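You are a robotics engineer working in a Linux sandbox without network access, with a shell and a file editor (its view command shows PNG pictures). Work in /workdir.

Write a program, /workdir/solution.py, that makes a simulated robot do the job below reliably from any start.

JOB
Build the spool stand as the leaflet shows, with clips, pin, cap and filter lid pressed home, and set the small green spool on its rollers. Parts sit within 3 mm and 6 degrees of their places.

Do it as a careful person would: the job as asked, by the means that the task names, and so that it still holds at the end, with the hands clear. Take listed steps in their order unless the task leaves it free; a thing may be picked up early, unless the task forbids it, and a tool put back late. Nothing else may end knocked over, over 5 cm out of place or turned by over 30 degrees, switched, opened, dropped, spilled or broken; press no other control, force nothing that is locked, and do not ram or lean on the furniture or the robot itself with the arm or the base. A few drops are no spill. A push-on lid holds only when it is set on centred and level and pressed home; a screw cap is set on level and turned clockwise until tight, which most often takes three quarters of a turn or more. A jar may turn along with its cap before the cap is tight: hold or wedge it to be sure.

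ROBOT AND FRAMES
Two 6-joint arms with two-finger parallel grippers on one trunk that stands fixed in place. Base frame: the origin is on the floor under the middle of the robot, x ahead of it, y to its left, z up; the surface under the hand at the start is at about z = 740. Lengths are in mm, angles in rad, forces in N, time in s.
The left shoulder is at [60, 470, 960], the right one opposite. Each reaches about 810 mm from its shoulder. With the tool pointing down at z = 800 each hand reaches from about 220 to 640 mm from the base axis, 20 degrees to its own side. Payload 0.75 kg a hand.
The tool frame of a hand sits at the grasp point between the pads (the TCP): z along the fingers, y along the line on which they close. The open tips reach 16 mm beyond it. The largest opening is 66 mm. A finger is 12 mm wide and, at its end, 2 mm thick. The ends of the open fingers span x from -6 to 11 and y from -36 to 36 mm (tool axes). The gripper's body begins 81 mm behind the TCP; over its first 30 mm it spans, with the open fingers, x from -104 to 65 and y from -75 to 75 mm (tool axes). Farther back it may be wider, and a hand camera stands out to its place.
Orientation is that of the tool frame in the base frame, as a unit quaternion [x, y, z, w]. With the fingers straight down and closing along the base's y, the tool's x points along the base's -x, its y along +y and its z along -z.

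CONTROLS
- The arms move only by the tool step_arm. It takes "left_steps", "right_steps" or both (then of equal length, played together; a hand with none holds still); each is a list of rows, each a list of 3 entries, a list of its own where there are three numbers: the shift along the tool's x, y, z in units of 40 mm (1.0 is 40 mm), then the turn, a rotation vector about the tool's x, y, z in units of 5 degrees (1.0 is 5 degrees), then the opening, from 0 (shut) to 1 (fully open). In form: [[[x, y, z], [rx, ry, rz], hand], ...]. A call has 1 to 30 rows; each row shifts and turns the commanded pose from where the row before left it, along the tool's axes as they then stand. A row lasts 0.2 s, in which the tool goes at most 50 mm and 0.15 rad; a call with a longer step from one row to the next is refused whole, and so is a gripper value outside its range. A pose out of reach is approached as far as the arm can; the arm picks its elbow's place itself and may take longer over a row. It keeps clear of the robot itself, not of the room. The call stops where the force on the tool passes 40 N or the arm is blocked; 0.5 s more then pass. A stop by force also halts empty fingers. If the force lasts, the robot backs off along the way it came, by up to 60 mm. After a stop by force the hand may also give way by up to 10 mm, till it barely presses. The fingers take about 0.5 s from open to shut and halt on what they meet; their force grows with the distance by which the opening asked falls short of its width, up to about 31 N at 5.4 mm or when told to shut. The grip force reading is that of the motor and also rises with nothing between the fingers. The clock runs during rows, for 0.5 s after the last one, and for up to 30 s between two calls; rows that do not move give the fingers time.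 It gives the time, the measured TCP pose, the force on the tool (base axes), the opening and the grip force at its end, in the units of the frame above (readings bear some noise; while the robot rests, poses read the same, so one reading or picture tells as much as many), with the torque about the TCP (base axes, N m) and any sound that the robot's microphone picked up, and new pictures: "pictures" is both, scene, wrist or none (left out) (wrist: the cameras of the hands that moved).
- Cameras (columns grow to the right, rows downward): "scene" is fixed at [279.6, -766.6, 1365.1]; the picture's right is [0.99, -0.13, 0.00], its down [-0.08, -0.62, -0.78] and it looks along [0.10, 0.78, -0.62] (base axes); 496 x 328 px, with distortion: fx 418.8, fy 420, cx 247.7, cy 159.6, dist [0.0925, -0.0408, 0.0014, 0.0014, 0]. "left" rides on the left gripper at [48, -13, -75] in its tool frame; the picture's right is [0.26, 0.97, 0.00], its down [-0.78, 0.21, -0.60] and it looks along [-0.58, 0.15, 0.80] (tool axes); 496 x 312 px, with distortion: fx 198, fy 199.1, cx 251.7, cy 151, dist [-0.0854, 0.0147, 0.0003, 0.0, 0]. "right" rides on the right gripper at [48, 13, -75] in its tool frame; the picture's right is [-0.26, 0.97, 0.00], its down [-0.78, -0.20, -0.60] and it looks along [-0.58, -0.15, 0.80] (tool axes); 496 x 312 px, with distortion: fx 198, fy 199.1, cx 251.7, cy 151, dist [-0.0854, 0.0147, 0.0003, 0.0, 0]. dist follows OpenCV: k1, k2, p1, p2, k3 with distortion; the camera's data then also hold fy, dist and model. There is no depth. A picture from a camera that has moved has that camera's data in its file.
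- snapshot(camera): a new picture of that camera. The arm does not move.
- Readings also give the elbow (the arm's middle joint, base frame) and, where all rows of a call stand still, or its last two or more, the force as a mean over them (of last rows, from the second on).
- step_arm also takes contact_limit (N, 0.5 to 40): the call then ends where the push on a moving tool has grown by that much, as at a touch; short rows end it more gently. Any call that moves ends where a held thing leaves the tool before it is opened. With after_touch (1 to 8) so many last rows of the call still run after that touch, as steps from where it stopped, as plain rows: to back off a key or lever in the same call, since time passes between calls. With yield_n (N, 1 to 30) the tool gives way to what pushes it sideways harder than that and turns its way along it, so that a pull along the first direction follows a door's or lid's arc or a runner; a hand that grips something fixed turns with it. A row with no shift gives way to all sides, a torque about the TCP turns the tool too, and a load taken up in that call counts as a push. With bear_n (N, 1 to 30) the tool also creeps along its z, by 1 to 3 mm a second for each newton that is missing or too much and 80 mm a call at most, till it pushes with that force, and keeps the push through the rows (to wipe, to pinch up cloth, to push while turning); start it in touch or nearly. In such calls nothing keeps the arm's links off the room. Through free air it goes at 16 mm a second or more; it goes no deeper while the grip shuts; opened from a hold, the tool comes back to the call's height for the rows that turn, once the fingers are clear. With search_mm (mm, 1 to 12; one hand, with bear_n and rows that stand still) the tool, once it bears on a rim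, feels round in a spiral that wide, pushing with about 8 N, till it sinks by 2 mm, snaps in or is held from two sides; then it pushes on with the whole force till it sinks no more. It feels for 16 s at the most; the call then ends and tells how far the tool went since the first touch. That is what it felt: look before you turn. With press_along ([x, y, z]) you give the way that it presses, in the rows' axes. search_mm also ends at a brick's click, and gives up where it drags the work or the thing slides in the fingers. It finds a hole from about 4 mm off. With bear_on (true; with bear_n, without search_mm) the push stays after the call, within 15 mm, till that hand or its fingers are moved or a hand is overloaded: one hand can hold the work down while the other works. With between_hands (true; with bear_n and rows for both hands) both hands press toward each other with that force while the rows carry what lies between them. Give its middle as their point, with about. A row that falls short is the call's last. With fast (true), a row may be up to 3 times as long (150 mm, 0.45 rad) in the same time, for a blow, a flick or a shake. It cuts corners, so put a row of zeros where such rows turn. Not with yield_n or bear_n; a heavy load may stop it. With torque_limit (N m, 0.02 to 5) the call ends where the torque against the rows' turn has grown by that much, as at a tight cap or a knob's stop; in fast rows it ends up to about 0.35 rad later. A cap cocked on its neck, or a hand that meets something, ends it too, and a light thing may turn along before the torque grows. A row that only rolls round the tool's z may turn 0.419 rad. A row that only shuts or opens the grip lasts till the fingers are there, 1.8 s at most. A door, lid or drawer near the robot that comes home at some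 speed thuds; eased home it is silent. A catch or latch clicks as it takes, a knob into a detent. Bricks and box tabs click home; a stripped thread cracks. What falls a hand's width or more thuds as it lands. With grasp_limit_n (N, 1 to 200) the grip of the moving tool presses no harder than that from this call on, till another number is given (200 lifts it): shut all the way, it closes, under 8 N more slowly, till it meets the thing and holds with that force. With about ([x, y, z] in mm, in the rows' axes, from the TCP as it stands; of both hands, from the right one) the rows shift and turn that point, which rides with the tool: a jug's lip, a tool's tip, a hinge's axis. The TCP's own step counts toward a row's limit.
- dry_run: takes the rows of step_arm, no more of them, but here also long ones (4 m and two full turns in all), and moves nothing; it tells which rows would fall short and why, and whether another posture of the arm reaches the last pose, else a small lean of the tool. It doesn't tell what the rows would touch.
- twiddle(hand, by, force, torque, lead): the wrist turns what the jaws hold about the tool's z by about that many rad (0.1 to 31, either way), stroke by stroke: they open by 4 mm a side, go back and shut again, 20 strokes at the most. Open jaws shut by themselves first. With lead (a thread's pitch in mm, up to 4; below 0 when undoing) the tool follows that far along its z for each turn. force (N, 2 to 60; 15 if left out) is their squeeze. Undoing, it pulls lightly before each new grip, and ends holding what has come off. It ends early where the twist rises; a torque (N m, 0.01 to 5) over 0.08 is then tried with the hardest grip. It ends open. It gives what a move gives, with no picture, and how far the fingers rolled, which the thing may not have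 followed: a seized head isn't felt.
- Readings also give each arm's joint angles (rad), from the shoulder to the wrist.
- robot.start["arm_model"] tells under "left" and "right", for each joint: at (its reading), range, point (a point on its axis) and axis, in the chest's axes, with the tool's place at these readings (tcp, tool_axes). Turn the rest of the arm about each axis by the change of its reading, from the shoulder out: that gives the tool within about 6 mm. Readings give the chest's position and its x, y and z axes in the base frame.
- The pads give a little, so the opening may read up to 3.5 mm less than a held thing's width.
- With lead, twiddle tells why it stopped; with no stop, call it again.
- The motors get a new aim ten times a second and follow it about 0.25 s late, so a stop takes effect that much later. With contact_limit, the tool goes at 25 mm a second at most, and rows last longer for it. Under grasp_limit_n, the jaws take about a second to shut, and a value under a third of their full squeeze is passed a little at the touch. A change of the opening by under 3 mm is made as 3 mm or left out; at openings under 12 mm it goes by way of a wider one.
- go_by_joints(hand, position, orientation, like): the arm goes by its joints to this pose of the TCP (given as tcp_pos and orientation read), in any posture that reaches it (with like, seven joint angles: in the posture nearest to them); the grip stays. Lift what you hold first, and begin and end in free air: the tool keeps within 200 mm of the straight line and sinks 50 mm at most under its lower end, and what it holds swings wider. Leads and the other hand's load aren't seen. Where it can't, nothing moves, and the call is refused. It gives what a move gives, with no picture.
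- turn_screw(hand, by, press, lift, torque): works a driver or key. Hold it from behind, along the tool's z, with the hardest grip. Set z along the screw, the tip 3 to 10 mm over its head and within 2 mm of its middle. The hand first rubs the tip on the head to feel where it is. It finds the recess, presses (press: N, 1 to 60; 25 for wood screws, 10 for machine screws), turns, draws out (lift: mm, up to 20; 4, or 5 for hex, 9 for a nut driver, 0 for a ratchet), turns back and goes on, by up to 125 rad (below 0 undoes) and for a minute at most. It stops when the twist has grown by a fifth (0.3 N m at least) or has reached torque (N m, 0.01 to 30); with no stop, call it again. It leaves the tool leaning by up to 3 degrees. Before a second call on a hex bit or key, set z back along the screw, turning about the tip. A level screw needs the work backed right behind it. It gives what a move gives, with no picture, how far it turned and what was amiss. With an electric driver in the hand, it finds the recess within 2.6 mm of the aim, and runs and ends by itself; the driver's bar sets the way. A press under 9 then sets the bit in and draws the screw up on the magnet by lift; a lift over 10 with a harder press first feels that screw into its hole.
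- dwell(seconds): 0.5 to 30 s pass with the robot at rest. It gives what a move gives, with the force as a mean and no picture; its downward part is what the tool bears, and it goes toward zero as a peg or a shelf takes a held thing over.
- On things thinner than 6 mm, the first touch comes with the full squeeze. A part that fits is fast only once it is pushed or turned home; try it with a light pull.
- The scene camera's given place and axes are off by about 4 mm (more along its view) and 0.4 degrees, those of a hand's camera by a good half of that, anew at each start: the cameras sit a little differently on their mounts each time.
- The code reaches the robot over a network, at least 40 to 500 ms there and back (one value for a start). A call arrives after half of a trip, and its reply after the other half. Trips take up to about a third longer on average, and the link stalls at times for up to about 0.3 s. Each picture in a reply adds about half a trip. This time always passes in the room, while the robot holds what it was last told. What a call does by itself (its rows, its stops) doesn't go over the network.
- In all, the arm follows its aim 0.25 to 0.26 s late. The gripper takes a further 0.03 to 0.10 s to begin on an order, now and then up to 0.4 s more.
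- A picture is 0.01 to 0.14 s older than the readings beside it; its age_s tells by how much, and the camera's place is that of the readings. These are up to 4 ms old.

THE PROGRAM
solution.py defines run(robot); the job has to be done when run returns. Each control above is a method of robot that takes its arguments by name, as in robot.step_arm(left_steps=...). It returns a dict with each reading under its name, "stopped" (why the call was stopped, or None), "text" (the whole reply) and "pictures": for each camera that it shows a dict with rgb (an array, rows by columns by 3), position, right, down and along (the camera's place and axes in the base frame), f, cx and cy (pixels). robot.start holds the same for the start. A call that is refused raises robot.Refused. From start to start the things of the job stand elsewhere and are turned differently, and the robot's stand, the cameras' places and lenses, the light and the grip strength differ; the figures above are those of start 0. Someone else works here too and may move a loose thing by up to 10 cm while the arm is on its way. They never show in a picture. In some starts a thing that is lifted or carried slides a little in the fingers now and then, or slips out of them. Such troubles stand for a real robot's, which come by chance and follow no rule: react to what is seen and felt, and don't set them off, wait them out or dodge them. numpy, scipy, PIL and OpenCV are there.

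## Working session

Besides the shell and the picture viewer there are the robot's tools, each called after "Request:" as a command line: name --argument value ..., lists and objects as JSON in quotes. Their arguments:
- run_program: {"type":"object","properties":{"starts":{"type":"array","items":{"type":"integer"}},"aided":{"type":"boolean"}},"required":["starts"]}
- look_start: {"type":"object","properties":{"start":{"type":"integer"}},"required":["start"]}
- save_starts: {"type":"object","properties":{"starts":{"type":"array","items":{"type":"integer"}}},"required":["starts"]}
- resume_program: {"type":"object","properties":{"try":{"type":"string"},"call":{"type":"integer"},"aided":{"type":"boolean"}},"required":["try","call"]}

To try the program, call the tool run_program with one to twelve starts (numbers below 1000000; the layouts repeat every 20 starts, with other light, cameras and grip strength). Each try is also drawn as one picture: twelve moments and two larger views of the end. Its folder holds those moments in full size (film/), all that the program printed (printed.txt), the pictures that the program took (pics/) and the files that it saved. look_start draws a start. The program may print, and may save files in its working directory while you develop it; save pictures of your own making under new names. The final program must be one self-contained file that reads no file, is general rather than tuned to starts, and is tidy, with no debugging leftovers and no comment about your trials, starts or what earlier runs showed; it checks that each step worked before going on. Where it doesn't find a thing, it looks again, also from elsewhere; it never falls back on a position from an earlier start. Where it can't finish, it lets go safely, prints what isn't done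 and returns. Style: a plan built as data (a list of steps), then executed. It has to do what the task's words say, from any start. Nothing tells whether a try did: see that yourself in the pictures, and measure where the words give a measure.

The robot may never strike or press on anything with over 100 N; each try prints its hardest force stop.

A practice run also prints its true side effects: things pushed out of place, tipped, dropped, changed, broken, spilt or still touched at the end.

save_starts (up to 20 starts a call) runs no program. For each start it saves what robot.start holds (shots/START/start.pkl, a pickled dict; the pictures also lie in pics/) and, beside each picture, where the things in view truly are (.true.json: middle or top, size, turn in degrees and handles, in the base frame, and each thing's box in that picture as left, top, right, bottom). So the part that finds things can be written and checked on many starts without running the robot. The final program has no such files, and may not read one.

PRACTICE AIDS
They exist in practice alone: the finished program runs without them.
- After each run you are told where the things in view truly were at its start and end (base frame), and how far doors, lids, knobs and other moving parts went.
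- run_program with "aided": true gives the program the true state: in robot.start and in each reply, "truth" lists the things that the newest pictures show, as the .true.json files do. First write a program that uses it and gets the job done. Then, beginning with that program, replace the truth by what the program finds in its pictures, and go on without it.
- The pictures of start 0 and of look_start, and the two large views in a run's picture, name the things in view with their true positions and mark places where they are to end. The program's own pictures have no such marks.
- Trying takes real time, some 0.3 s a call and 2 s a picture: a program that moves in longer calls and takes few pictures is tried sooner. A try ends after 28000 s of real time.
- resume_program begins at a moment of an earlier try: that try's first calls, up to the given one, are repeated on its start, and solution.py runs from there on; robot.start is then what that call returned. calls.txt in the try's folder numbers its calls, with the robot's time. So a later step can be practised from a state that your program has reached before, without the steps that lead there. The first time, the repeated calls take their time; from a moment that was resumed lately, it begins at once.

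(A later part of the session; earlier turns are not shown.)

```bash
cd /workdir && sed -n 441,930p solution.py
```

```text
    def agreement(self, view, T):
        """The share of the model's edges that the picture bears out."""
        return np.mean((np.abs(self.misses(view, T)[0]) < 1.0) & (self.strength > 0.1))


def visible_edges(view, placed, index, spacing=2.5):
    """The edges of placed[index] that the camera sees, given everything else that is placed."""
    shape, T = placed[index]
    step = max(0.7, spacing * np.linalg.norm(carry(T, shape.middle)) / view.focal[0])
    outlines = [solid.outline(inverse(T)[:3, 3], step) for solid in shape.solids if solid.edges != "none"]
    points, tangents = (np.vstack(part) for part in zip(*outlines))
    seen = carry(T, points)
    pixels = view.project(seen)
    way = view.project(seen + 0.1 * tangents @ T[:3, :3].T) - pixels
    normals = unit(way[:, ::-1] * (1, -1))
    keep = (seen[:, 2] > 10) & (np.linalg.norm(way, axis=1) * seen[:, 2] > 0.03 * view.focal[0])
    keep &= view.shows(pixels + 2 * normals) & view.shows(pixels - 2 * normals)
    points, pixels, normals, reach = points[keep], pixels[keep], normals[keep], np.linalg.norm(seen[keep], axis=1)
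    probes = pixels + np.array([-0.1, 0.1, -1.6, 1.6])[:, None, None] * normals
    depth, facing, owner, colour = (found.reshape((4, len(points)) + found.shape[1:])
                                    for found in cast(placed, view.rays(probes.reshape(-1, 2))))
    slack = 1.0 + 0.012 * reach
    own = (owner[:2] == index) & (np.abs(depth[:2] - reach) < slack)
    keep = own.any(0) & (depth[:2].min(0) > reach - slack) & (colour[:2] == colour[2:]).all(0)
    backdrop = view.read(view.labels, pixels + np.array([-5, 5])[:, None, None] * normals) == COLOUR["wood"]
    colour = np.where((owner[:2] < 0) & (backdrop | (shape.colour == "white")), COLOUR["wood"], colour[:2])
    before, after = PALETTE[colour] ** GAMMA
    contrast, brighter = unit(after) - unit(before), (after - before).sum(1)
    tinted = np.linalg.norm(contrast, axis=1) > 0.2
    crease = (facing[0] * facing[1]).sum(1) < 0.6
    keep &= (colour[0] != colour[1]) | ((crease | ~own.all(0)) & (colour[0] != COLOUR["black"]))
    keep &= tinted | (((facing[:2] * facing[2:]).sum(-1) > 0.5) | (owner[:2] != index)).all(0)
    on_black = (colour == COLOUR["black"]).any(0)
    tinted &= ~on_black
    if shape.colour == "steel":
        keep &= ~((colour == COLOUR["black"]) & (owner[:2] != index)).any(0)
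    sign = np.where(on_black | (np.abs(brighter) > 1.0), np.sign(brighter), 0)
    if shape.colour == "white":
        own &= facing[:2] @ T[:3, 2] > 0.9
        keep &= own.any(0) & ((owner == index) | (owner < 0)).all(0)
        sign = np.where(own[1], 1, -1)
    filters = np.where(tinted[:, None], unit(contrast), unit(before + after) * np.where(sign < 0, -1, 1)[:, None])
    if shape.colour == "steel":
        on_white = (colour == COLOUR["white"]).any(0)
        filters[on_white], sign[on_white] = 0.5 * filters[on_white], 0
    outward = own[0].astype(float) - own[1]
    return Edges(*(part[keep] for part in (points, normals, outward, filters, tinted | (sign != 0))))


@dataclass
class Patch:
    """How well a shape covers its likeness in a picture once shifted, and how far its edges may then still be off."""
    overlap: float = 0.0
    area: float = 0.0
    share: float = 0.0
    pixel: np.ndarray = None
    point: np.ndarray = None
    reach: float = 4.0

    def __bool__(self):
        return self.pixel is not None


def match_outline(view, placed, index, radius):
    """Slides the edges of placed[index] by up to radius pixels onto edges in the picture."""
    edges = visible_edges(view, placed, index, 1.5)
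    if len(edges.points) < 12:
        return Patch()
    pixels, steps = view.project(carry(placed[index][1], edges.points)), np.arange(-int(radius), int(radius) + 1)
    shifts = np.stack(np.meshgrid(steps, steps), -1).reshape(-1, 2)
    before, after = (view.sample(pixels + shifts[:, None] + k * edges.normals) for k in both(0.7))
    slope = ((after - before) * edges.filters).sum(-1) / (0.004 + 0.025 * np.linalg.norm(before + after, axis=-1))
    worth = (np.tanh(np.where(edges.signed, slope, np.abs(slope)) / 4) * view.shows(pixels + shifts[:, None])).mean(1)
    best = (worth - 0.08 * (shifts ** 2).sum(1) / radius ** 2).argmax()
    middle = edges.points.mean(0)
    return Patch(worth[best], np.prod(np.ptp(pixels, axis=0)), 1.0,
                 view.project(carry(placed[index][1], middle)) + shifts[best], middle, 2.5)


def match_patch(view, placed, index, radius):
    """Slides the silhouette of placed[index] by up to radius pixels onto the pixels of the colour that it shows."""
    shape, T = placed[index]
    if shape.colour == "steel":
        return match_outline(view, placed, index, min(radius, 24))
    corners = view.project(carry(T, shape.corners))
    rim = 3 + 0.05 * min(np.ptp(corners, axis=0).max(), 150)
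    low, high = np.maximum(corners.min(0) - rim, -20), np.minimum(corners.max(0) + rim, view.size + 20)
    if (high - low < 4).any() or carry(T, shape.middle)[2] < 20:
        return Patch()
    stride = max(1, int(np.sqrt(np.prod(high - low) / 1500)))
    pad, low = int(radius / stride) + 1, np.rint(low)
    columns, rows = ((high - low) / stride).astype(int) + 1
    wide = low + stride * np.stack(np.meshgrid(np.arange(-pad, columns + pad), np.arange(-pad, rows + pad)), -1)
    pixels = wide[pad:-pad, pad:-pad].reshape(-1, 2)
    rays = view.rays(pixels)
    depth, _, owner, colour = cast(placed, rays)
    shares = np.bincount(colour[owner == index], minlength=len(COLOUR))
    hue = COLOUR[shape.colour] if shares[COLOUR[shape.colour]] >= 0.12 * shares.sum() else shares.argmax()
    alike = colour == hue
    own = alike & (owner == index)
    if shape.colour == "white":
        own &= np.abs(carry(inverse(T), rays * np.where(own, depth, 0)[:, None])[:, 2]) < 0.5
    if own.sum() < 6:
        return Patch()
    inner = np.float32(own).reshape(rows, columns)
    ring = cv2.dilate(inner, np.ones((2 * int(rim / stride) + 3,) * 2)) * ~alike.reshape(rows, columns)
    shown, right = view.shows(wide, 0), view.read(view.labels, wide) == hue
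    hits, lacks, strays = (cv2.matchTemplate(np.float32(image), np.float32(mask), cv2.TM_CCORR) for image, mask in (
        (shown & right, inner), (shown & ~right, inner), (shown & right, ring)))
    shifts = stride * np.stack(np.meshgrid(*[np.arange(-pad, pad + 1)] * 2), -1)
    worth = hits - lacks - strays - 0.1 * np.sqrt(own.sum()) * np.linalg.norm(shifts, axis=-1) / stride
    best = np.unravel_index(worth.argmax(), worth.shape)
    middle = np.flatnonzero(own)[np.linalg.norm(pixels[own] - pixels[own].mean(0), axis=1).argmin()]
    seen = hits[best] + lacks[best]
    return Patch(hits[best] / max(seen + strays[best], 1), seen * stride ** 2, seen / own.sum(),
                 pixels[middle] + shifts[best], carry(inverse(T), rays[middle] * depth[middle]),
                 4 + 0.16 * stride * np.sqrt(abs(seen)))


# ---------------------------------------------------------------- arm kinematics

UPPER_ARM, ELBOW_BEND, FOREARM, HAND_LENGTH = 305.93, 0.1958, 300.0, 199.8
JOINT_RANGES = np.array([[-3.05, 3.05], [-1.81, 1.22], [0.04, 3.1], [-3.05, 3.05], [0.25, 2.19], [-3.05, 3.05]])
JOINT_SPARE = np.array([0.05, 0.04, 0.5, 0.1, 0.08, 0.15])


def shoulder(side):
    return np.array([60.0, 470.0 if side == "left" else -470.0, 960.0])


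def links(side, q):
    """The frames that the six joints turn, and the tool's pose."""
    T, frames = pose(shoulder(side)), []
    for axis, angle, length in zip((Z, Y, Y, Z, Y, Z), q + (0, ELBOW_BEND, -ELBOW_BEND, 0, 0, 0),
                                   (0, UPPER_ARM, FOREARM, 0, 0, HAND_LENGTH)):
        T = T @ spin(axis, angle)
        frames.append((T[:3, 3], T[:3, :3] @ axis))
        T = T @ shift(z=length)
    return frames, T


def tool_pose(side, q):
    return links(side, q)[1]


def arm_points(side, T):
    """Points along the forearm and the hand, for a tool pose."""
    (elbow, _), (wrist, _) = links(side, joints_for(side, T))[0][2:4]
    return np.vstack([np.linspace(elbow, wrist, 8), np.linspace(wrist, T[:3, 3], 6)])


def joint_twists(side, q):
    """Shift of the origin and turn, in the base frame, for each joint's turn (one per column)."""
    return np.array([np.r_[np.cross(point, axis), axis] for point, axis in links(side, q)[0]]).T


def joints_for(side, T):
    """Joint angles for a tool pose, with the elbow up; too far a pose gives a straight arm."""
    wrist = T[:3, 3] - T[:3, 2] * HAND_LENGTH - shoulder(side)
    far = min(np.linalg.norm(wrist), UPPER_ARM + FOREARM - 0.01)
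    swing, dip = np.arctan2(wrist[1], wrist[0]), np.arctan2(np.hypot(*wrist[:2]), wrist[2])
    upper, fore = (np.arccos(np.clip((a * a + far * far - b * b) / (2 * a * far), -1, 1))
                   for a, b in ((UPPER_ARM, FOREARM), (FOREARM, UPPER_ARM)))
    M = (spin(Z, swing) @ spin(Y, dip + fore))[:3, :3].T @ T[:3, :3]
    return np.array([swing, dip - upper - ELBOW_BEND, upper + fore + ELBOW_BEND, np.arctan2(M[1, 2], M[0, 2]),
                     np.arccos(np.clip(M[2, 2], -1, 1)), np.arctan2(M[2, 1], -M[2, 0])])


def within_reach(side, T, spare=JOINT_SPARE):
    """Whether the arm takes this pose with something to spare at each joint."""
    q = joints_for(side, T)
    return bool(((q > JOINT_RANGES[:, 0] + spare) & (q < JOINT_RANGES[:, 1] - spare)).all())


def downward(yaw, lean=0.0):
    """The tool pointing down with its camera looking along yaw, its tips leaning that way."""
    return spin(Z, yaw) @ spin(Y, np.pi - lean)


# ---------------------------------------------------------------- estimates


def spread(shift_mm, turn_degrees):
    """Standard deviations of a pose."""
    return np.r_[np.broadcast_to(shift_mm, 3), np.broadcast_to(turn_degrees, 3) * DEG]


class Belief:
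    """One joint Gaussian over the errors of all estimates, six numbers each."""

    def __init__(self):
        self.members, self.cov = [], np.zeros((0, 0))

    def slot(self, member):
        start = 6 * self.members.index(member)
        return slice(start, start + 6)

    def reset(self, member, sigma):
        """Forgets what was known of a member, or takes it in."""
        if member not in self.members:
            self.members.append(member)
            self.cov = np.pad(self.cov, (0, 6))
        self.fade(member, 0.0)
        self.doubt(member, sigma)

    def fade(self, member, kept):
        self.cov[self.slot(member)] *= kept
        self.cov[:, self.slot(member)] *= kept

    def doubt(self, member, sigma):
        """Adds uncertainty, given as standard deviations or as rows of independent shifts and turns."""
        rows = np.diag(sigma) if np.ndim(sigma) == 1 else sigma
        self.cov[self.slot(member), self.slot(member)] += rows.T @ rows

    def drop(self, member):
        kept = np.delete(np.arange(len(self.cov)), self.slot(member))
        self.cov = self.cov[np.ix_(kept, kept)]
        self.members.remove(member)

    def hand_over(self, body, carrier):
        """From now on the body moves with another carrier."""
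        twists, T = self.twists(body), body.pose
        body.carrier, body.value = carrier, T if carrier is None else inverse(carrier.pose) @ T
        change = np.eye(len(self.cov))
        change[self.slot(body)] = np.linalg.solve(body.twists()[0][1], twists - self.twists(carrier))
        self.cov = change @ self.cov @ change.T

    def correct(self, step):
        for member, part in zip(self.members, step.reshape(-1, 6)):
            member.correct(part)

    def save(self):
        return list(self.members), self.cov.copy(), [member.value for member in self.members]

    def restore(self, saved):
        self.members, self.cov = list(saved[0]), saved[1].copy()
        for member, value in zip(self.members, saved[2]):
            member.value = value

    def twists(self, thing):
        """The twist of a body or hand in the base frame by each of the estimated numbers."""
        twists = np.zeros((6, len(self.cov)))
        while thing is not None:
            for member, part in thing.twists():
                if member in self.members:
                    twists[:, self.slot(member)] += part
            thing = thing.carrier
        return twists

    def slopes(self, camera, body):
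        """The twist of a body in a camera's frame by each of the estimated numbers."""
        return adjoint(inverse(camera.pose)) @ (self.twists(body) - self.twists(camera))


def adjoint(T):
    """Takes twists (shift of the origin, turn) out of the frame that T places."""
    return np.block([[T[:3, :3], skew(T[:3, 3]) @ T[:3, :3]], [np.zeros((3, 3)), T[:3, :3]]])


@dataclass(eq=False)
class Angles:
    """What has to be added to an arm's joint readings."""
    value: np.ndarray

    def correct(self, step):
        self.value = self.value + step


@dataclass(eq=False)
class Body:
    """A thing with its pose in the frame of what carries it: a hand, another body, or None for the room."""
    kind: object
    value: np.ndarray
    carrier: object = None
    sightings: int = 0

    @property
    def pose(self):
        return self.value if self.carrier is None else self.carrier.pose @ self.value

    @property
    def position(self):
        return self.pose[:3, 3]

    @property
    def upright(self):
        return tilt(self.pose) < 45 * DEG

    @property
    def shape(self):
        return SHAPES[self.kind]

    def correct(self, step):
        self.value = nudge(self.value, step)

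    def twists(self):
        return [(self, adjoint(self.pose @ pose(turn=self.value[:3, :3].T)))]


# ---------------------------------------------------------------- hands

FULL_OPENING = 66.0
OFFSET_SIGMA = np.array([0.8, 0.8, 0.8, 2.5, 2.5, 3.0]) * DEG
SLACK_SIGMA = np.array([0.6, 0.8, 0.8, 2.5, 2.5, 2.5]) * 1e-3
DRAG = np.array([[0, -16, -4, 0, -2, -2], [4, 12.5, 6.5, 0, 0, 3]]).T * 1e-3
STIFFNESS = np.array([70, 280, 280, 33, 110, 15]) * 1e3
DRAG_NOISE = np.array([1.0, 2.0, 3.0, 3.0, 4.0, 3.0]) * 1e-3


class Hand:
    """One arm: its readings, its estimated true pose, and moves that allow for the joints' friction."""
    carrier = None

    def __init__(self, robot, side, belief):
        self.robot, self.side, self.belief = robot, side, belief
        self.offsets, self.slack = Angles(np.zeros(6)), Angles(np.zeros(6))
        belief.reset(self.offsets, OFFSET_SIGMA)
        belief.reset(self.slack, SLACK_SIGMA)
        self.joints, self.mount, self.cast_colour = None, None, None
        self.fingers = [Body((name, side), np.eye(4), self) for name in ("tip", "blade") for side in (1, -1)]
        self.snapped = self.lost = False
        self.take(robot.start)
        self.command, self.grip, self.adrift = self.reading, FULL_OPENING, True
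        self.drag, self.drag_cov = DRAG.copy(), np.tile(np.diag([4e-3, 1e-3]) ** 2, (6, 1, 1))
        self.mount = inverse(self.reading) @ self.view.reported
        self.cast_colour = self.view.cast_colour
        self.camera = Body(None, self.mount, self)
        belief.reset(self.camera, spread(3.0, 0.35))

    @property
    def pose(self):
        return tool_pose(self.side, self.joints + self.offsets.value + self.slack.value)

    @property
    def position(self):
        return self.pose[:3, 3]

    def held_up(self, goal):
        """Whether the tool bears on something above this pose."""
        return self.force[2] > 7 and self.position[2] > goal[2, 3] + 1

    def twists(self):
        twists = joint_twists(self.side, self.joints + self.offsets.value)
        return [(self.offsets, twists), (self.slack, twists)]

    def take(self, reply):
        """Takes in the readings and the picture of a reply."""
        self.view = None
        self.snapped |= "snap" in reply.get("text", "").partition("heard:")[2].partition("\n")[0]
        self.lost |= "left the tool" in reply.get("text", "")
        self.opening = reply[self.side + "_opening"]
        self.force = np.array(reply.get(self.side + "_mean force", reply[self.side + "_contact_force"]))
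        for finger in self.fingers:
            finger.value = shift(y=finger.kind[1] * self.opening / 2)
        turn = Rotation.from_quat(reply[self.side + "_orientation"]).as_matrix()
        if self.side in (reply.get("pictures") or {}):
            self.view = View(reply["pictures"][self.side], self.cast_colour)
            if self.mount is not None:
                turn = (self.view.reported @ inverse(self.mount))[:3, :3]
        self.reading = pose(reply[self.side + "_tcp_pos"], turn)
        before, self.joints = self.joints, joints_for(self.side, self.reading)
        if before is not None:
            kept = np.exp(-np.linalg.norm(self.joints - before) / 0.25)
            self.slack.value = self.slack.value * kept
            self.belief.fade(self.slack, kept)
            self.belief.doubt(self.slack, SLACK_SIGMA * np.sqrt(1 - kept ** 2))
        return reply

    def aim(self, goal):
        """The joint readings at which the tool truly has this pose."""
        return joints_for(self.side, goal) - self.offsets.value - self.slack.value

    def send(self, commands, look=False, **options):
        """Plays commanded poses as rows, one pose each."""
        for first in range(0, len(commands), 30):
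            rows, played = [], [self.command] + commands[first:first + 30]
            for last, command in zip(played, played[1:]):
                step = inverse(last) @ command
                rows.append([list(step[:3, 3] / 40), list(rotvec(step) / DEG / 5), self.grip / FULL_OPENING])
            pictures = {"pictures": "wrist"} if look and first + 30 >= len(commands) else {}
            reply = self.take(self.robot.step_arm(**{self.side + "_steps": rows}, **pictures, **options))
            self.command = played[-1]
            if reply["stopped"] or "out of reach" in reply["text"]:
                self.command = min((nudge(a, gap(a, b) * t) for a, b in zip(played, played[1:])
                                    for t in np.linspace(0, 1, 21)),
                                   key=lambda T: np.linalg.norm(T[:3, 3] - self.reading[:3, 3]))
                if "measured one" in reply["text"]:
                    self.command = self.resting_command()
                self.drag_cov[:, 0, 0] += 5e-3 ** 2
                self.adrift = True
                return False
        return True

    def resting_command(self, swing=0.0):
        """The command under which the arm, on its way down, would come to rest where it is; the first joint may lag."""
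        return tool_pose(self.side, self.joints + self.drag[:, 0] + np.r_[swing, 0.7 * self.drag[1:3, 1], 0, 0, 0])

    def path(self, start, goal, speed):
        """Poses that take the wrist straight to a goal, rolling the way round that it allows."""
        a, b = joints_for(self.side, start), joints_for(self.side, goal)
        roll = (b[0] - a[0]) - (b[5] - a[5]) - (b[3] * np.cos(b[4]) - a[3] * np.cos(a[4]))
        roll += wrap(heading(goal) - heading(start) - roll)
        start, goal = start @ shift(z=-HAND_LENGTH), goal @ shift(z=-HAND_LENGTH)
        step = gap(start, pose(goal[:3, 3], (spin(Z, -roll) @ goal)[:3, :3]))
        count = int(max(np.linalg.norm(step[:3]), 300 * np.hypot(roll, np.linalg.norm(step[3:]))) / (0.2 * speed)) + 1
        return [nudge(nudge(start, step * t), np.r_[0, 0, 0, 0, 0, roll * t]) @ shift(z=HAND_LENGTH)
                for t in np.arange(1, count + 1) / count]

    def go(self, *goals, speed=150.0, look=False, free=True, push=0.0):
        """Moves through true tool poses, leading each joint by as much as its friction holds it back."""
        start, joints, commands, way = self.pose, self.joints, [], np.zeros(6)
        give = np.r_[-Z, np.cross(self.position, -Z)] @ joint_twists(self.side, joints) * push / STIFFNESS
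        for goal in goals:
            for T in self.path(start, goal, speed):
                aim = self.aim(T)
                way, joints = np.clip(0.5 * way + (aim - joints) / 1e-3, -1, 1), aim
                way[0] /= 1 + min(4, ((aim[0] - self.joints[0]) / 0.03) ** 2)
                commands += self.bridge(commands[-1] if commands else self.command,
                                        tool_pose(self.side, aim + give + self.drag[:, 0] + way * self.drag[:, 1]))
            start = goal
        before = self.joints
        arrived = self.send(commands + commands[-1:], look)
        if arrived and free and not push and not self.held_up(goals[-1]):
            self.learn_drag(way, np.abs(self.joints - before).max())
        return arrived

    @staticmethod
    def bridge(last, command):
        """The command, in as many rows as its distance from the last one asks for."""
        step = gap(last, command)
        count = int(max(np.linalg.norm(step[:3]) / 48, np.linalg.norm(step[3:]) / 0.145)) + 1
        return [nudge(last, step * (k + 1) / count) for k in range(count)]

    def learn_drag(self, way, travel):
        """Updates each joint's sag and friction from how far it came to rest behind its command."""
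        behind = joints_for(self.side, self.command) - self.joints
        for drag, cov, lag, sign, noise in zip(self.drag, self.drag_cov, behind, way, DRAG_NOISE):
            cov += np.diag([(0.015 * travel) ** 2 + (0.6 * noise) ** 2, (0.001 * travel) ** 2])
            slope = np.array([1.0, sign])
            gain = cov @ slope / (slope @ cov @ slope + noise ** 2)
            drag += gain * (lag - slope @ drag)
            cov -= np.outer(gain, slope @ cov)

    def settle(self, goal, within, tries=4, look=False):
        """Goes to a pose and corrects until the readings put the tool near enough to it."""
        for _ in range(tries):
            self.go(goal, speed=80.0)
            if (np.abs(gap(self.pose, goal)[:3]) < within).all() or self.held_up(goal):
                break
        if look:
            self.snapshot()

    def feel_round(self, width):
        """Bears lightly down and spirals till the load sinks in; the force then tells how far aside the command lies."""
        self.send([self.command] * 2, bear_n=3, search_mm=width, press_along=list(-self.pose[2, :3]))
        self.send([self.command] * 6)
        twist = np.cross(self.position - shoulder(self.side), self.force)[2]
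        self.command, self.adrift = self.resting_command(-twist / STIFFNESS[0]), True

    def slacken(self):
        """Stops pushing and barely holds the load for a moment, so that it can swing between the pads."""
        self.go(self.pose, free=False)
        for squeeze in (1, 200):
            self.send([self.command] * 5, grasp_limit_n=squeeze)

    def resync(self):
        """In free air: makes the robot's commanded pose a known one again."""
        if not self.adrift:
            return
        with suppress(self.robot.Refused):
            self.take(self.robot.go_by_joints(hand=self.side, position=list(self.command[:3, 3]),
                                              orientation=list(Rotation.from_matrix(self.command[:3, :3]).as_quat())))
            self.adrift = False

    def snapshot(self):
        self.send([self.command], look=True)

    def set_grip(self, opening, look=False):
        """Moves the fingers, with no lead left on the joints, so that the arm does not creep meanwhile."""
        self.grip = float(np.clip(opening, 0, FULL_OPENING))
        if not opening:
            self.snapped = self.lost = False
        for _ in range(2):
            still = tool_pose(self.side, self.joints + self.drag[:, 0])
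            if self.send(self.bridge(self.command, still) + [still] * 2, look):
                break


# ---------------------------------------------------------------- seeing
```

```bash
cd /workdir && sed -n 931,1370p solution.py
```

```text
RESTING = spread((25, 25, 0.3), (0.2, 0.2, 10))
FALLEN = spread((25, 25, 7), (3, 3, 10))
SHOVED = spread((25, 25, 0), (0, 0, 10))
PINCH = np.array([5.4, 0.0, 7.0])
SLIPS = [(0.8, 0.3, 0), *[(1, 0.5, way * swing) for swing in (10, 20, 32, 45) for way in (1, -1)], (4, 0.5, 0), (10, 6, 0)]
LEANS = [np.array([np.cos(a), np.sin(a), 0]) * lean * DEG for lean in (10, 20) for a in np.arange(10) * 36 * DEG]
LEAST_AGREEMENT = {"base": 0.8, "holder": 0.6, "pin": 0.6}
LEAST_MERIT = {"holder": 0.3}
FARTHEST_MOVE, GREATEST_SURPRISE = 160.0, 45.0
WORK_ZONE = np.array([[230, -620], [680, 680]])


class Sight:
    """Finds things in the hands' pictures, and refines their poses together with the arms' calibration."""

    def __init__(self, belief, hands):
        self.belief, self.vacated, self.fallen = belief, [], set()
        self.fingers = [finger for hand in hands for finger in hand.fingers]

    @property
    def bodies(self):
        return [member for member in self.belief.members if isinstance(member, Body) and member.kind]

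    def of_kind(self, kind):
        return [body for body in self.bodies if body.kind == kind]

    def placed(self, hand, first):
        """All shapes in the camera's frame, that of the given body first."""
        to_camera = inverse(hand.camera.pose)
        others = [body for body in self.bodies + self.fingers if body is not first]
        return [(body.shape, to_camera @ body.pose) for body in [first] + others]

    @staticmethod
    def mask_fingers(hand, parts=(FINGER_ROOT,)):
        hand.view.hidden[:] = 0
        for tip in hand.fingers[:2]:
            for points in parts:
                corners = carry(inverse(hand.camera.value) @ tip.value, points * (1, tip.kind[1], 1))
                hand.view.hide(corners[ConvexHull(points).simplices], 2)

    def mask_whole_fingers(self, hand):
        self.mask_fingers(hand, (FINGER_ROOT, np.vstack([FINGER_TIP, FINGER_WAIST])))

    def solve(self, hand, sightings, rounds, scale):
        """Gauss-Newton steps on what the picture shows; returns the information about all estimates."""
        for _ in range(rounds):
            matrix, pull = self.prior.copy(), -self.prior @ self.moved
            for body, edges in sightings:
                miss, slopes = edges.misses(hand.view, inverse(hand.camera.pose) @ body.pose)
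                weight = edges.strength / (1 + (miss / scale) ** 2) / max(0.6, scale) ** 2
                slopes = np.c_[slopes, edges.outward]
                H, g = slopes.T @ (slopes * weight[:, None]), slopes.T @ (weight * miss)
                bloom = H[:6, 6] / (H[6, 6] + 0.35 ** -2)
                A = self.belief.slopes(hand.camera, body)
                matrix += A.T @ (H[:6, :6] - np.outer(bloom, H[6, :6])) @ A
                pull += A.T @ (g[:6] - bloom * g[6])
            step = np.linalg.solve(matrix, pull)
            self.belief.correct(step)
            self.moved += step
        return matrix

    def fit(self, hand, patches, reach):
        """Pulls bodies onto their patches and then onto their edges; returns how well the worst one agrees."""
        self.prior, self.moved = np.linalg.inv(self.belief.cov), np.zeros(len(self.belief.cov))
        sightings = [(body, Edges(np.tile(patch.point, (2, 1)), np.eye(2), np.zeros(2), strength=np.full(2, 8.0),
                                  found=np.tile(patch.pixel, (2, 1)))) for body, patch in patches.items() if patch]
        matrix = self.solve(hand, sightings, 3, 6.0)
        for reach in [*np.geomspace(reach, 2, 1 + round(1.5 * np.log2(reach / 2))), 2]:
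            sightings = []
            for body in patches:
                placed = self.placed(hand, body)
                sightings.append((body, visible_edges(hand.view, placed, 0)))
                if len(sightings[-1][1].points) < 8:
                    return 0.0
                sightings[-1][1].search(hand.view, placed[0][1], reach)
            matrix = self.solve(hand, sightings, 3, 0.22 * reach)
        cov = np.linalg.inv(matrix)
        self.belief.cov = (cov + cov.T) / 2
        if self.moved @ self.prior @ self.moved > GREATEST_SURPRISE:
            return 0.0
        return min(edges.agreement(hand.view, inverse(hand.camera.pose) @ body.pose) for body, edges in sightings)

    def blur(self, hand, body):
        """How uncertain the place of a body in the picture is, in pixels."""
        middle = carry(inverse(hand.camera.pose) @ body.pose, body.shape.middle)
        slopes = np.c_[np.eye(3), -skew(middle)] @ self.belief.slopes(hand.camera, body)
        across = (np.eye(3) - np.outer(unit(middle), unit(middle))) @ slopes
        return np.sqrt(np.trace(across @ self.belief.cov @ across.T)) * hand.view.focal[0] / max(middle[2], 30)

    def calibrate_camera(self, hand):
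        """Places the camera on the hand by the tips of the empty fingers; tells whether they showed clearly."""
        self.mask_fingers(hand)
        saved = self.belief.save()
        patches = {tip: match_patch(hand.view, self.placed(hand, tip), 0, 16) for tip in hand.fingers[:2]}
        if all(patches.values()) and self.fit(hand, patches, 5) > 0.75:
            return True
        self.belief.restore(saved)
        return False

    def track(self, hand, body, drift=None, recalibrate=False):
        """Refines a body by the newest picture; tells whether it was seen.

        Where that explains the picture better, the body may have drifted, or the arm's calibration be wrong.
        """
        doubts = [{}] + [{body: drift}] * (drift is not None)
        doubts += [{hand.offsets: OFFSET_SIGMA, **{b: SHOVED / 3 for b in self.bodies if b.carrier is None}}] * recalibrate
        return self.best_fit(hand, body, [(body.value, doubt) for doubt in doubts])

    def track_load(self, hand, body):
        """Tracks a held part, which may have slid or swung between the pads."""
        guesses = [(body.value, {})]
        for slide, aside, swing in SLIPS:
            T = shift(*PINCH) @ spin(Y, swing * DEG) @ shift(*-PINCH) @ body.value
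            swung = np.r_[np.cross(Y, T[:3, 3] - PINCH), Y] * 5 * DEG
            sunk = np.r_[hand.pose[2, :3] * (slide, 0, slide), 0, 0, 0]
            guesses.append((T, {body: np.vstack([np.diag(spread((aside, 0.1, aside), 0.3)), swung, sunk])}))
        return self.best_fit(hand, body, guesses)

    def track_seated(self, hand, body, seat, play):
        """Tracks a part that has been left in its seat, where it may also stand higher than believed, or lean."""
        likely = [(body.value, {body: play}), (shift(z=5) @ body.value, {body: play}), (body.value, {body: spread(3, 5)})]
        likely += [(seat @ T, {body: spread((3, 1, 0.7), 1.5)}) for T in ASKEW.get(body.kind, ())]
        leaning = [(nudge(seat, np.r_[10 * Z, lean]), {body: play}) for lean in LEANS]
        return self.best_fit(hand, body, likely) or self.best_fit(hand, body, leaning)

    def best_fit(self, hand, body, guesses):
        """Fits a body from each guess (pose and doubts) in turn; a later one has to agree clearly better."""
        if hand.view is None:
            return False
        self.mask_fingers(hand)
        saved = best = self.belief.save()
        needed, expected = LEAST_AGREEMENT.get(body.kind, 0.5), self.edge_count(hand, body)
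        for body.value, doubts in guesses:
            for member, sigma in doubts.items():
                self.belief.doubt(member, sigma)
            agreement = self.follow(hand, body) * min(1.0, 1.2 * self.edge_count(hand, body) / expected)
            if agreement > needed:
                best, needed = self.belief.save(), agreement + 0.08
            self.belief.restore(saved)
            if needed > 0.95:
                break
        self.belief.restore(best)
        body.sightings += best is not saved
        return best is not saved

    def edge_count(self, hand, body):
        return 1 + len(visible_edges(hand.view, self.placed(hand, body), 0).points)

    def follow(self, hand, body):
        """Fits a body from where it is believed to be; the base's edges count even where shade hides its colour."""
        blur = self.blur(hand, body)
        patch = match_patch(hand.view, self.placed(hand, body), 0, min(3 * blur + 4, 60))
        if patch.overlap > 0.3 and patch.area > 25:
            return self.fit(hand, {body: patch if blur > 2.5 else None}, np.clip(2 * blur + 2, 3, patch.reach))
        return self.fit(hand, {body: None}, min(2 * blur + 3, 10)) if body.kind == "base" and patch else 0.0

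    def missing(self, hand, body):
        """Whether the picture plainly shows that a body is not where it is believed to be."""
        if hand.view is None:
            return False
        self.mask_whole_fingers(hand)
        patch = match_patch(hand.view, self.placed(hand, body), 0, min(3 * self.blur(hand, body) + 4, 30))
        return patch.area > 60 and patch.share > 0.6 and patch.overlap < 0.25

    def crowded(self, body):
        """Whether a body stands where another one is, or a supposed holder where the tray has held another part."""
        taken = [(other.position, 28 if body.kind == "holder" else 14) for other in self.bodies
                 if other is not body and other.carrier is not body] + self.vacated * (body.kind == "holder")
        return any(np.linalg.norm((place - body.position)[:2]) < radius for place, radius in taken)

    def blobs(self, hand, kind):
        """Middle, area and some rays of each blob in the picture that has this kind's colour; steel shows by shade."""
        self.mask_whole_fingers(hand)
        colour = SHAPES[kind].colour.replace("steel", "black")
        mask = np.uint8((hand.view.labels == COLOUR[colour]) & (hand.view.hidden == 0))
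        _, blobs, stats, middles = cv2.connectedComponentsWithStats(
            cv2.morphologyEx(mask, cv2.MORPH_OPEN, np.ones((2 if colour == "black" else 3,) * 2)))
        for blob in 1 + np.argsort(-stats[1:, 4])[:30]:
            area = stats[blob, 4]
            yield middles[blob], area, hand.view.rays(np.argwhere(blobs == blob)[::1 + area // 100, ::-1])

    def discover(self, hand, kinds):
        """Takes in the things of these kinds, all of one colour, that show in the picture and are not known yet."""
        for pixel, area, rays in self.blobs(hand, kinds[0]):
            to_camera = inverse(hand.camera.pose)
            _, _, owner, colour = cast([(body.shape, to_camera @ body.pose) for body in self.bodies], rays)
            explained = colour == COLOUR[SHAPES[kinds[0]].colour] if self.fallen & set(kinds) else owner >= 0
            if explained.mean() < 0.3:
                self.locate(hand, [Body(kind, np.eye(4)) for kind in kinds], pixel, area)

    def relocate(self, hand, body):
        """Seeks a body all over the picture; tells whether it was found."""
        return any(self.locate(hand, [body], pixel, area) for pixel, area, _ in self.blobs(hand, body.kind))

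    def locate(self, hand, bodies, pixel, area):
        """Places whichever of the bodies best explains a blob; tells whether any of them does."""
        saved = best = self.belief.save()
        most, before = LEAST_MERIT.get(bodies[0].kind, 0.5), bodies[0].position
        for body in bodies:
            fallen = body.kind in self.fallen
            for body.value, patch in [guess for attitude in [np.eye(4)] + TOPPLED.get(body.kind, []) * fallen
                                      for guess in self.guesses(hand, body, attitude, pixel, area)]:
                self.belief.reset(body, FALLEN if fallen else RESTING)
                agreement = self.fit(hand, {body: patch}, patch.reach)
                patch = match_patch(hand.view, self.placed(hand, body), 0, 1)
                if (agreement > LEAST_AGREEMENT.get(body.kind, 0.5) and agreement * patch.overlap > most
                        and patch.share > 0.5 and not self.crowded(body)
                        and not (body.sightings and np.linalg.norm(body.position - before) > FARTHEST_MOVE)):
                    most, best = agreement * patch.overlap, self.belief.save()
                self.belief.restore(saved)
        self.belief.restore(best)
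        return best is not saved

    def guesses(self, hand, body, attitude, pixel, area):
        """The likeliest poses in which a body, resting in this attitude, could make a blob of colour."""
        kind, shape, view, camera = body.kind, body.shape, hand.view, hand.camera.pose
        height = (TABLE_Z if kind == "base" else TRAY_Z) - carry(attitude, shape.corners)[:, 2].min()
        bulk = carry(attitude, shape.solids[0].at[2, 3] * Z)
        ray = camera[:3, :3] @ view.rays(pixel)
        distance = (height + bulk[2] - camera[2, 3]) / min(ray[2], -1e-3)
        x, y, _ = camera[:3, 3] + ray * distance
        radius = shape.radius * view.focal[0] / distance
        in_zone = (WORK_ZONE[0] < (x, y)).all() and ((x, y) < WORK_ZONE[1]).all()
        if not (in_zone and 0.03 < area / radius ** 2 < 8 and distance < (600 if kind == "base" else 380)):
            return []
        if kind == "holder":
            ring = pixel + 1.1 * radius * np.array([[np.cos(a), np.sin(a)] for a in np.arange(40) * 9 * DEG])
            disc = view.read(view.labels, pixel + np.linspace(0, 1.1, 12)[:, None, None] * (ring - pixel))
            if (np.mean(view.shows(ring) & (view.read(view.labels, ring) == COLOUR["grey"])) < 0.7
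                    or np.mean(disc > COLOUR["wood"]) > 0.02):
                return []
        guesses = []
        for yaw in range(0, 360 if tilt(attitude) else SYMMETRY.get(kind, 1), 30 if kind == "clip" else 15):
            body.value = flat(x, y, height, yaw * DEG) @ shift(*-bulk[:2]) @ attitude
            guesses.append((body.value, match_patch(view, self.placed(hand, body), 0, 4 + 0.5 * radius)))
        guesses.sort(key=lambda guess: -guess[1].overlap)
        return [guess for guess in guesses[:4 if kind == "base" or tilt(attitude) else 2] if guess[1].overlap > 0.3]


# ---------------------------------------------------------------- room on the table

CELL, MAP_CORNER, MAP_SIZE = 4.0, np.array([140.0, -340.0]), (150, 190)
BASE_RIM = np.array([[x, y] for x in np.linspace(-114, 114, 13) for y in both(50)]
                    + [[x, y] for x in both(122.5) for y in np.linspace(-42, 42, 5)])


def spots(places, points):
    """Where points of the base come to lie for each of its places (x, y, yaw)."""
    turned = np.exp(1j * places[..., 2:]) * (points[:, 0] + 1j * points[:, 1])
    return places[..., None, :2] + np.stack([turned.real, turned.imag], -1)


class Ground:
    """A map of the bare table, over which the base can slide."""

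    def __init__(self):
        self.shots, self.room = [], None

    def add(self, hand, base):
        self.shots.append((hand, hand.joints, hand.view, hand.view.hidden.copy(), base and base.pose))

    def draw(self):
        """Works out, for each cell, how far it is to anything that is not bare table."""
        cells = np.c_[np.indices(MAP_SIZE).reshape(2, -1).T * CELL + MAP_CORNER, np.full(np.prod(MAP_SIZE), TABLE_Z)]
        bare = np.zeros(len(cells), bool)
        for hand, joints, view, hidden, base in self.shots:
            seen = carry(inverse(tool_pose(hand.side, joints + hand.offsets.value) @ hand.camera.value), cells)
            pixels = view.project(seen)
            near = (seen[:, 2] > 20) & (np.linalg.norm(seen, axis=1) < 480)
            bare |= near & view.shows(pixels) & (view.read(view.labels * (1 - hidden), pixels) == COLOUR["wood"])
            if base is not None:
                bare |= (np.abs(carry(inverse(base), cells)[:, :2]) < (126, 54)).all(1)
        self.room = CELL * (ndimage.distance_transform_edt(ndimage.binary_closing(bare.reshape(MAP_SIZE), iterations=2))
                            - 0.5)

    def room_at(self, points):
        return ndimage.map_coordinates(self.room, np.moveaxis((points - MAP_CORNER) / CELL, -1, 0), order=1)

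    def route(self, start, drawback):
        """Places (x, y, yaw) along which the base slides to where the drawback is least."""
        strides, counts = np.array([8, 8, 5 * DEG]), np.array([26, 26, 56])
        places = start + strides * (np.moveaxis(np.indices(2 * counts + 1), 0, -1) - counts)
        middle = self.room_at(places[..., :2]) > 40
        room = np.full(middle.shape, -1.0)
        room[middle] = self.room_at(spots(places[middle], BASE_RIM)).min(-1)
        away = np.abs((places - start) / strides).max(-1)
        open_ = room > np.where(away < 4, min(room[tuple(counts)] - 1, 4), 4)
        toll = 1 + np.clip(16 - room, 0, None) ** 2 / 20 + np.clip(places[..., 0] - 380, 0, None) / 60
        index = np.arange(room.size).reshape(room.shape)
        ends = np.hstack([np.stack([np.delete(index, k, axis).ravel() for k in (0, -1)]) for axis in range(3)])
        ends = ends[:, open_.ravel()[ends].all(0)]
        cost, before = dijkstra(sparse.csr_matrix((toll.ravel()[ends].mean(0), ends), (room.size,) * 2), False,
                                index[tuple(counts)], return_predecessors=True)
        places, reached = places.reshape(-1, 3), np.flatnonzero(np.isfinite(cost))
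        tight = np.clip(12 - room.ravel()[reached], 0, None)
        nodes = [reached[(drawback(places[reached]) + 0.6 * tight + 0.02 * cost[reached]).argmin()]]
        while before[nodes[-1]] >= 0:
            nodes.append(before[nodes[-1]])
        return ndimage.uniform_filter1d(np.pad(places[nodes[::-1]], ((1, 1), (0, 0)), "edge"), 3, 0, mode="nearest")


# ---------------------------------------------------------------- the plan

TIPS = np.array([5.4, 0.0, 15.3])


def hold(point, yaw, lean=0.0):
    """The tool's pose with the middle of its finger tips at a point."""
    return shift(*point) @ downward(yaw, lean) @ shift(*-TIPS)


@dataclass
class Grip:
    """A way to hold a part: its width there, how high the finger tips stay, and the tool's angles in degrees.

    The tips may be shifted along the part's x, and go deeper along the tool's z; the fingers open wider by room.
    """
    width: float
    tips: float
    yaws: tuple = range(0, 360, 20)
    shifts: tuple = (0,)
    price: float = 0.0
    leans: tuple = range(-10, 41, 5)
    rolls: tuple = (0,)
    deeper: float = 0.0
    room: float = 22.0

    @property
    def opening(self):
        return min(self.width + self.room, FULL_OPENING)

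    def fills(self, hand):
        return not hand.lost and 0.65 * self.width - 1 < hand.opening < self.width + 2.5

    def holds(self):
        """Poses of the tool in the part's frame, each with a price."""
        return [(spin(Y, roll * DEG) @ hold((x, 0, self.tips), yaw * DEG, lean * DEG) @ shift(z=self.deeper),
                 self.price + 0.1 * abs(lean) + 0.3 * abs(x))
                for yaw in self.yaws for lean in self.leans for x in self.shifts for roll in self.rolls]


@dataclass
class Part:
    """A kind of part: the side on which it is laid out, its grips, and how it may be rolled in its seat.

    Once toppled, it is put in with one of the steep grips; the flat ones serve to lay it out for that.
    """
    kind: str
    side: str
    grips: list
    steep_grips: list = ()
    flat_grips: list = ()
    rolls: tuple = (0,)
    stored_as: str = None

    @property
    def kinds(self):
        return self.kind, self.stored_as

    def seats(self, place):
        """The equivalent poses of the part in its place on the base."""
        return [flat(*place, yaw * DEG) @ spin(Y, roll * DEG)
                for yaw in range(0, 360, SYMMETRY.get(self.kind, 20)) for roll in self.rolls]


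LENGTHWISE, CROSSWISE, ALL_ROUND = (0, 180), (90, 270), range(0, 360, 15)
STEEP, FLAT = range(-55, -24, 5), (-110, -100, -90, -80, -70, 70, 80, 90, 100, 110)
CHEEK = Part("cheek", "left", [Grip(7.6, 33, LENGTHWISE, (0, -12, 12))],
             [Grip(7.1, 41, CROSSWISE, both(46), leans=STEEP, room=6)],
             [Grip(52, 0, CROSSWISE, (-26,), leans=FLAT, rolls=(90,), deeper=2, room=14),
              Grip(7.1, 42, CROSSWISE, both(46), price=10, leans=FLAT, deeper=2, room=6)])
ROLLER = Part("roller", "left", [Grip(22, -6, CROSSWISE)], rolls=range(-30, 31, 5))
CLIP = Part("clip", "right", [Grip(14, 13.5, LENGTHWISE), Grip(17.6, 17, CROSSWISE, price=12)],
            *[[Grip(width, 18, yaws, leans=leans, deeper=2, room=12) for width, yaws in ((14, LENGTHWISE), (17.6, CROSSWISE))]
              for leans in (STEEP, FLAT)])
POT = Part("pot", "right", [Grip(30, 20)])
WAD = Part("wad", "right", [Grip(22, 21)])
LID = Part("lid", "right", [Grip(36, 5)])
PIN = Part("pin", "right", [Grip(8, 17)], stored_as="holder")
PULLEY = Part("pulley", "right", [Grip(32, 2.5)])
CAP = Part("cap", "right", [Grip(16, 4.5)])
SPOOL = Part("spool", "left", [Grip(45, 30, LENGTHWISE)],
             [Grip(52, 0, CROSSWISE, (44,), leans=(-90, -80, 80, 90), rolls=ALL_ROUND[::2], deeper=-7, room=14)],
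             rolls=ALL_ROUND)


@dataclass(eq=False)
class Step:
    """One part and its place on the base, with heights above that place.

    At its mouth it first meets its seat, and at fall it is let go. From tight on it has to be pressed: with up to
    press newtons while it is held, and then with up to tamp from above. With a slant (degrees), one corner goes first;
    with seek, the hand feels round that far for a narrow mouth. A seat with play has to be met within so many mm.
    """
    name: str
    part: Part
    place: tuple
    mouth: float
    tight: float = 0.0
    press: float = 0.0
    tamp: float = 0.0
    fall: float = 0.0
    slant: float = 0.0
    seek: float = 0.0
    within: float = 0.0
    rides_on: str = None

    @property
    def end(self):
        return self.tight + self.fall


PLAN = [
    *[Step("cheek in its slot", CHEEK, (CRADLE_X, y, -14), 18.3, slant=5) for y in both(SLOT_Y)],
    *[Step("roller in its notches", ROLLER, (CRADLE_X + x, 0, 20.7), 31) for x in both(NOTCH_X)],
    *[Step("clip over an axle", CLIP, (CRADLE_X + x, y, 26), 12, tight=3, press=26, rides_on="cheek")
      for x in both(NOTCH_X) for y in both(SLOT_Y)],
    Step("filter pot in its hole", POT, (POT_X, 0, -14), 14),
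    Step("wad in the pot", WAD, (POT_X, 0, -4), 24, fall=8),
    Step("lid on the pot", LID, (POT_X, 0, 14), 6, tight=0.5, press=14, tamp=32, seek=3),
    Step("pin in its hole", PIN, (PIN_X, 0, -14), 14, tight=6.5, press=14, tamp=32, seek=3),
    Step("pulley on the pin", PULLEY, (PIN_X, 0, 0), 26, fall=3, seek=3),
    Step("cap on the pin", CAP, (PIN_X, 0, 15.5), 10, tight=5, press=14, tamp=32),
    Step("spool on the rollers", SPOOL, (CRADLE_X, 0, 92.2), 22, within=1.5),
]

KIT = Counter(step.part.kind for step in PLAN)

# Where a hand looks: x and y (toward its own side), the camera's height, and its swing in degrees.
SURVEY = [(420, 0, 300, 0), (420, 0, 220, 40), (400, 0, 200, -35),
          (430, 300, 260, 0), (460, 300, 250, 40), (430, 300, 240, -40)]
SEARCH = [(x, y, 230, swing) for swing in (15, -35) for x in (340, 490) for y in (0, 150, 300, 450)]


# ---------------------------------------------------------------- the workshop

FAMILIES = (("cheek",), ("roller",), ("spool",), ("clip",), ("pot", "lid"), ("wad", "cap"), ("pulley",), ("holder",))
OTHER = {"left": "right", "right": "left"}
CRUISE_Z, ABOVE_ALL_Z = 950.0, 912.0
```

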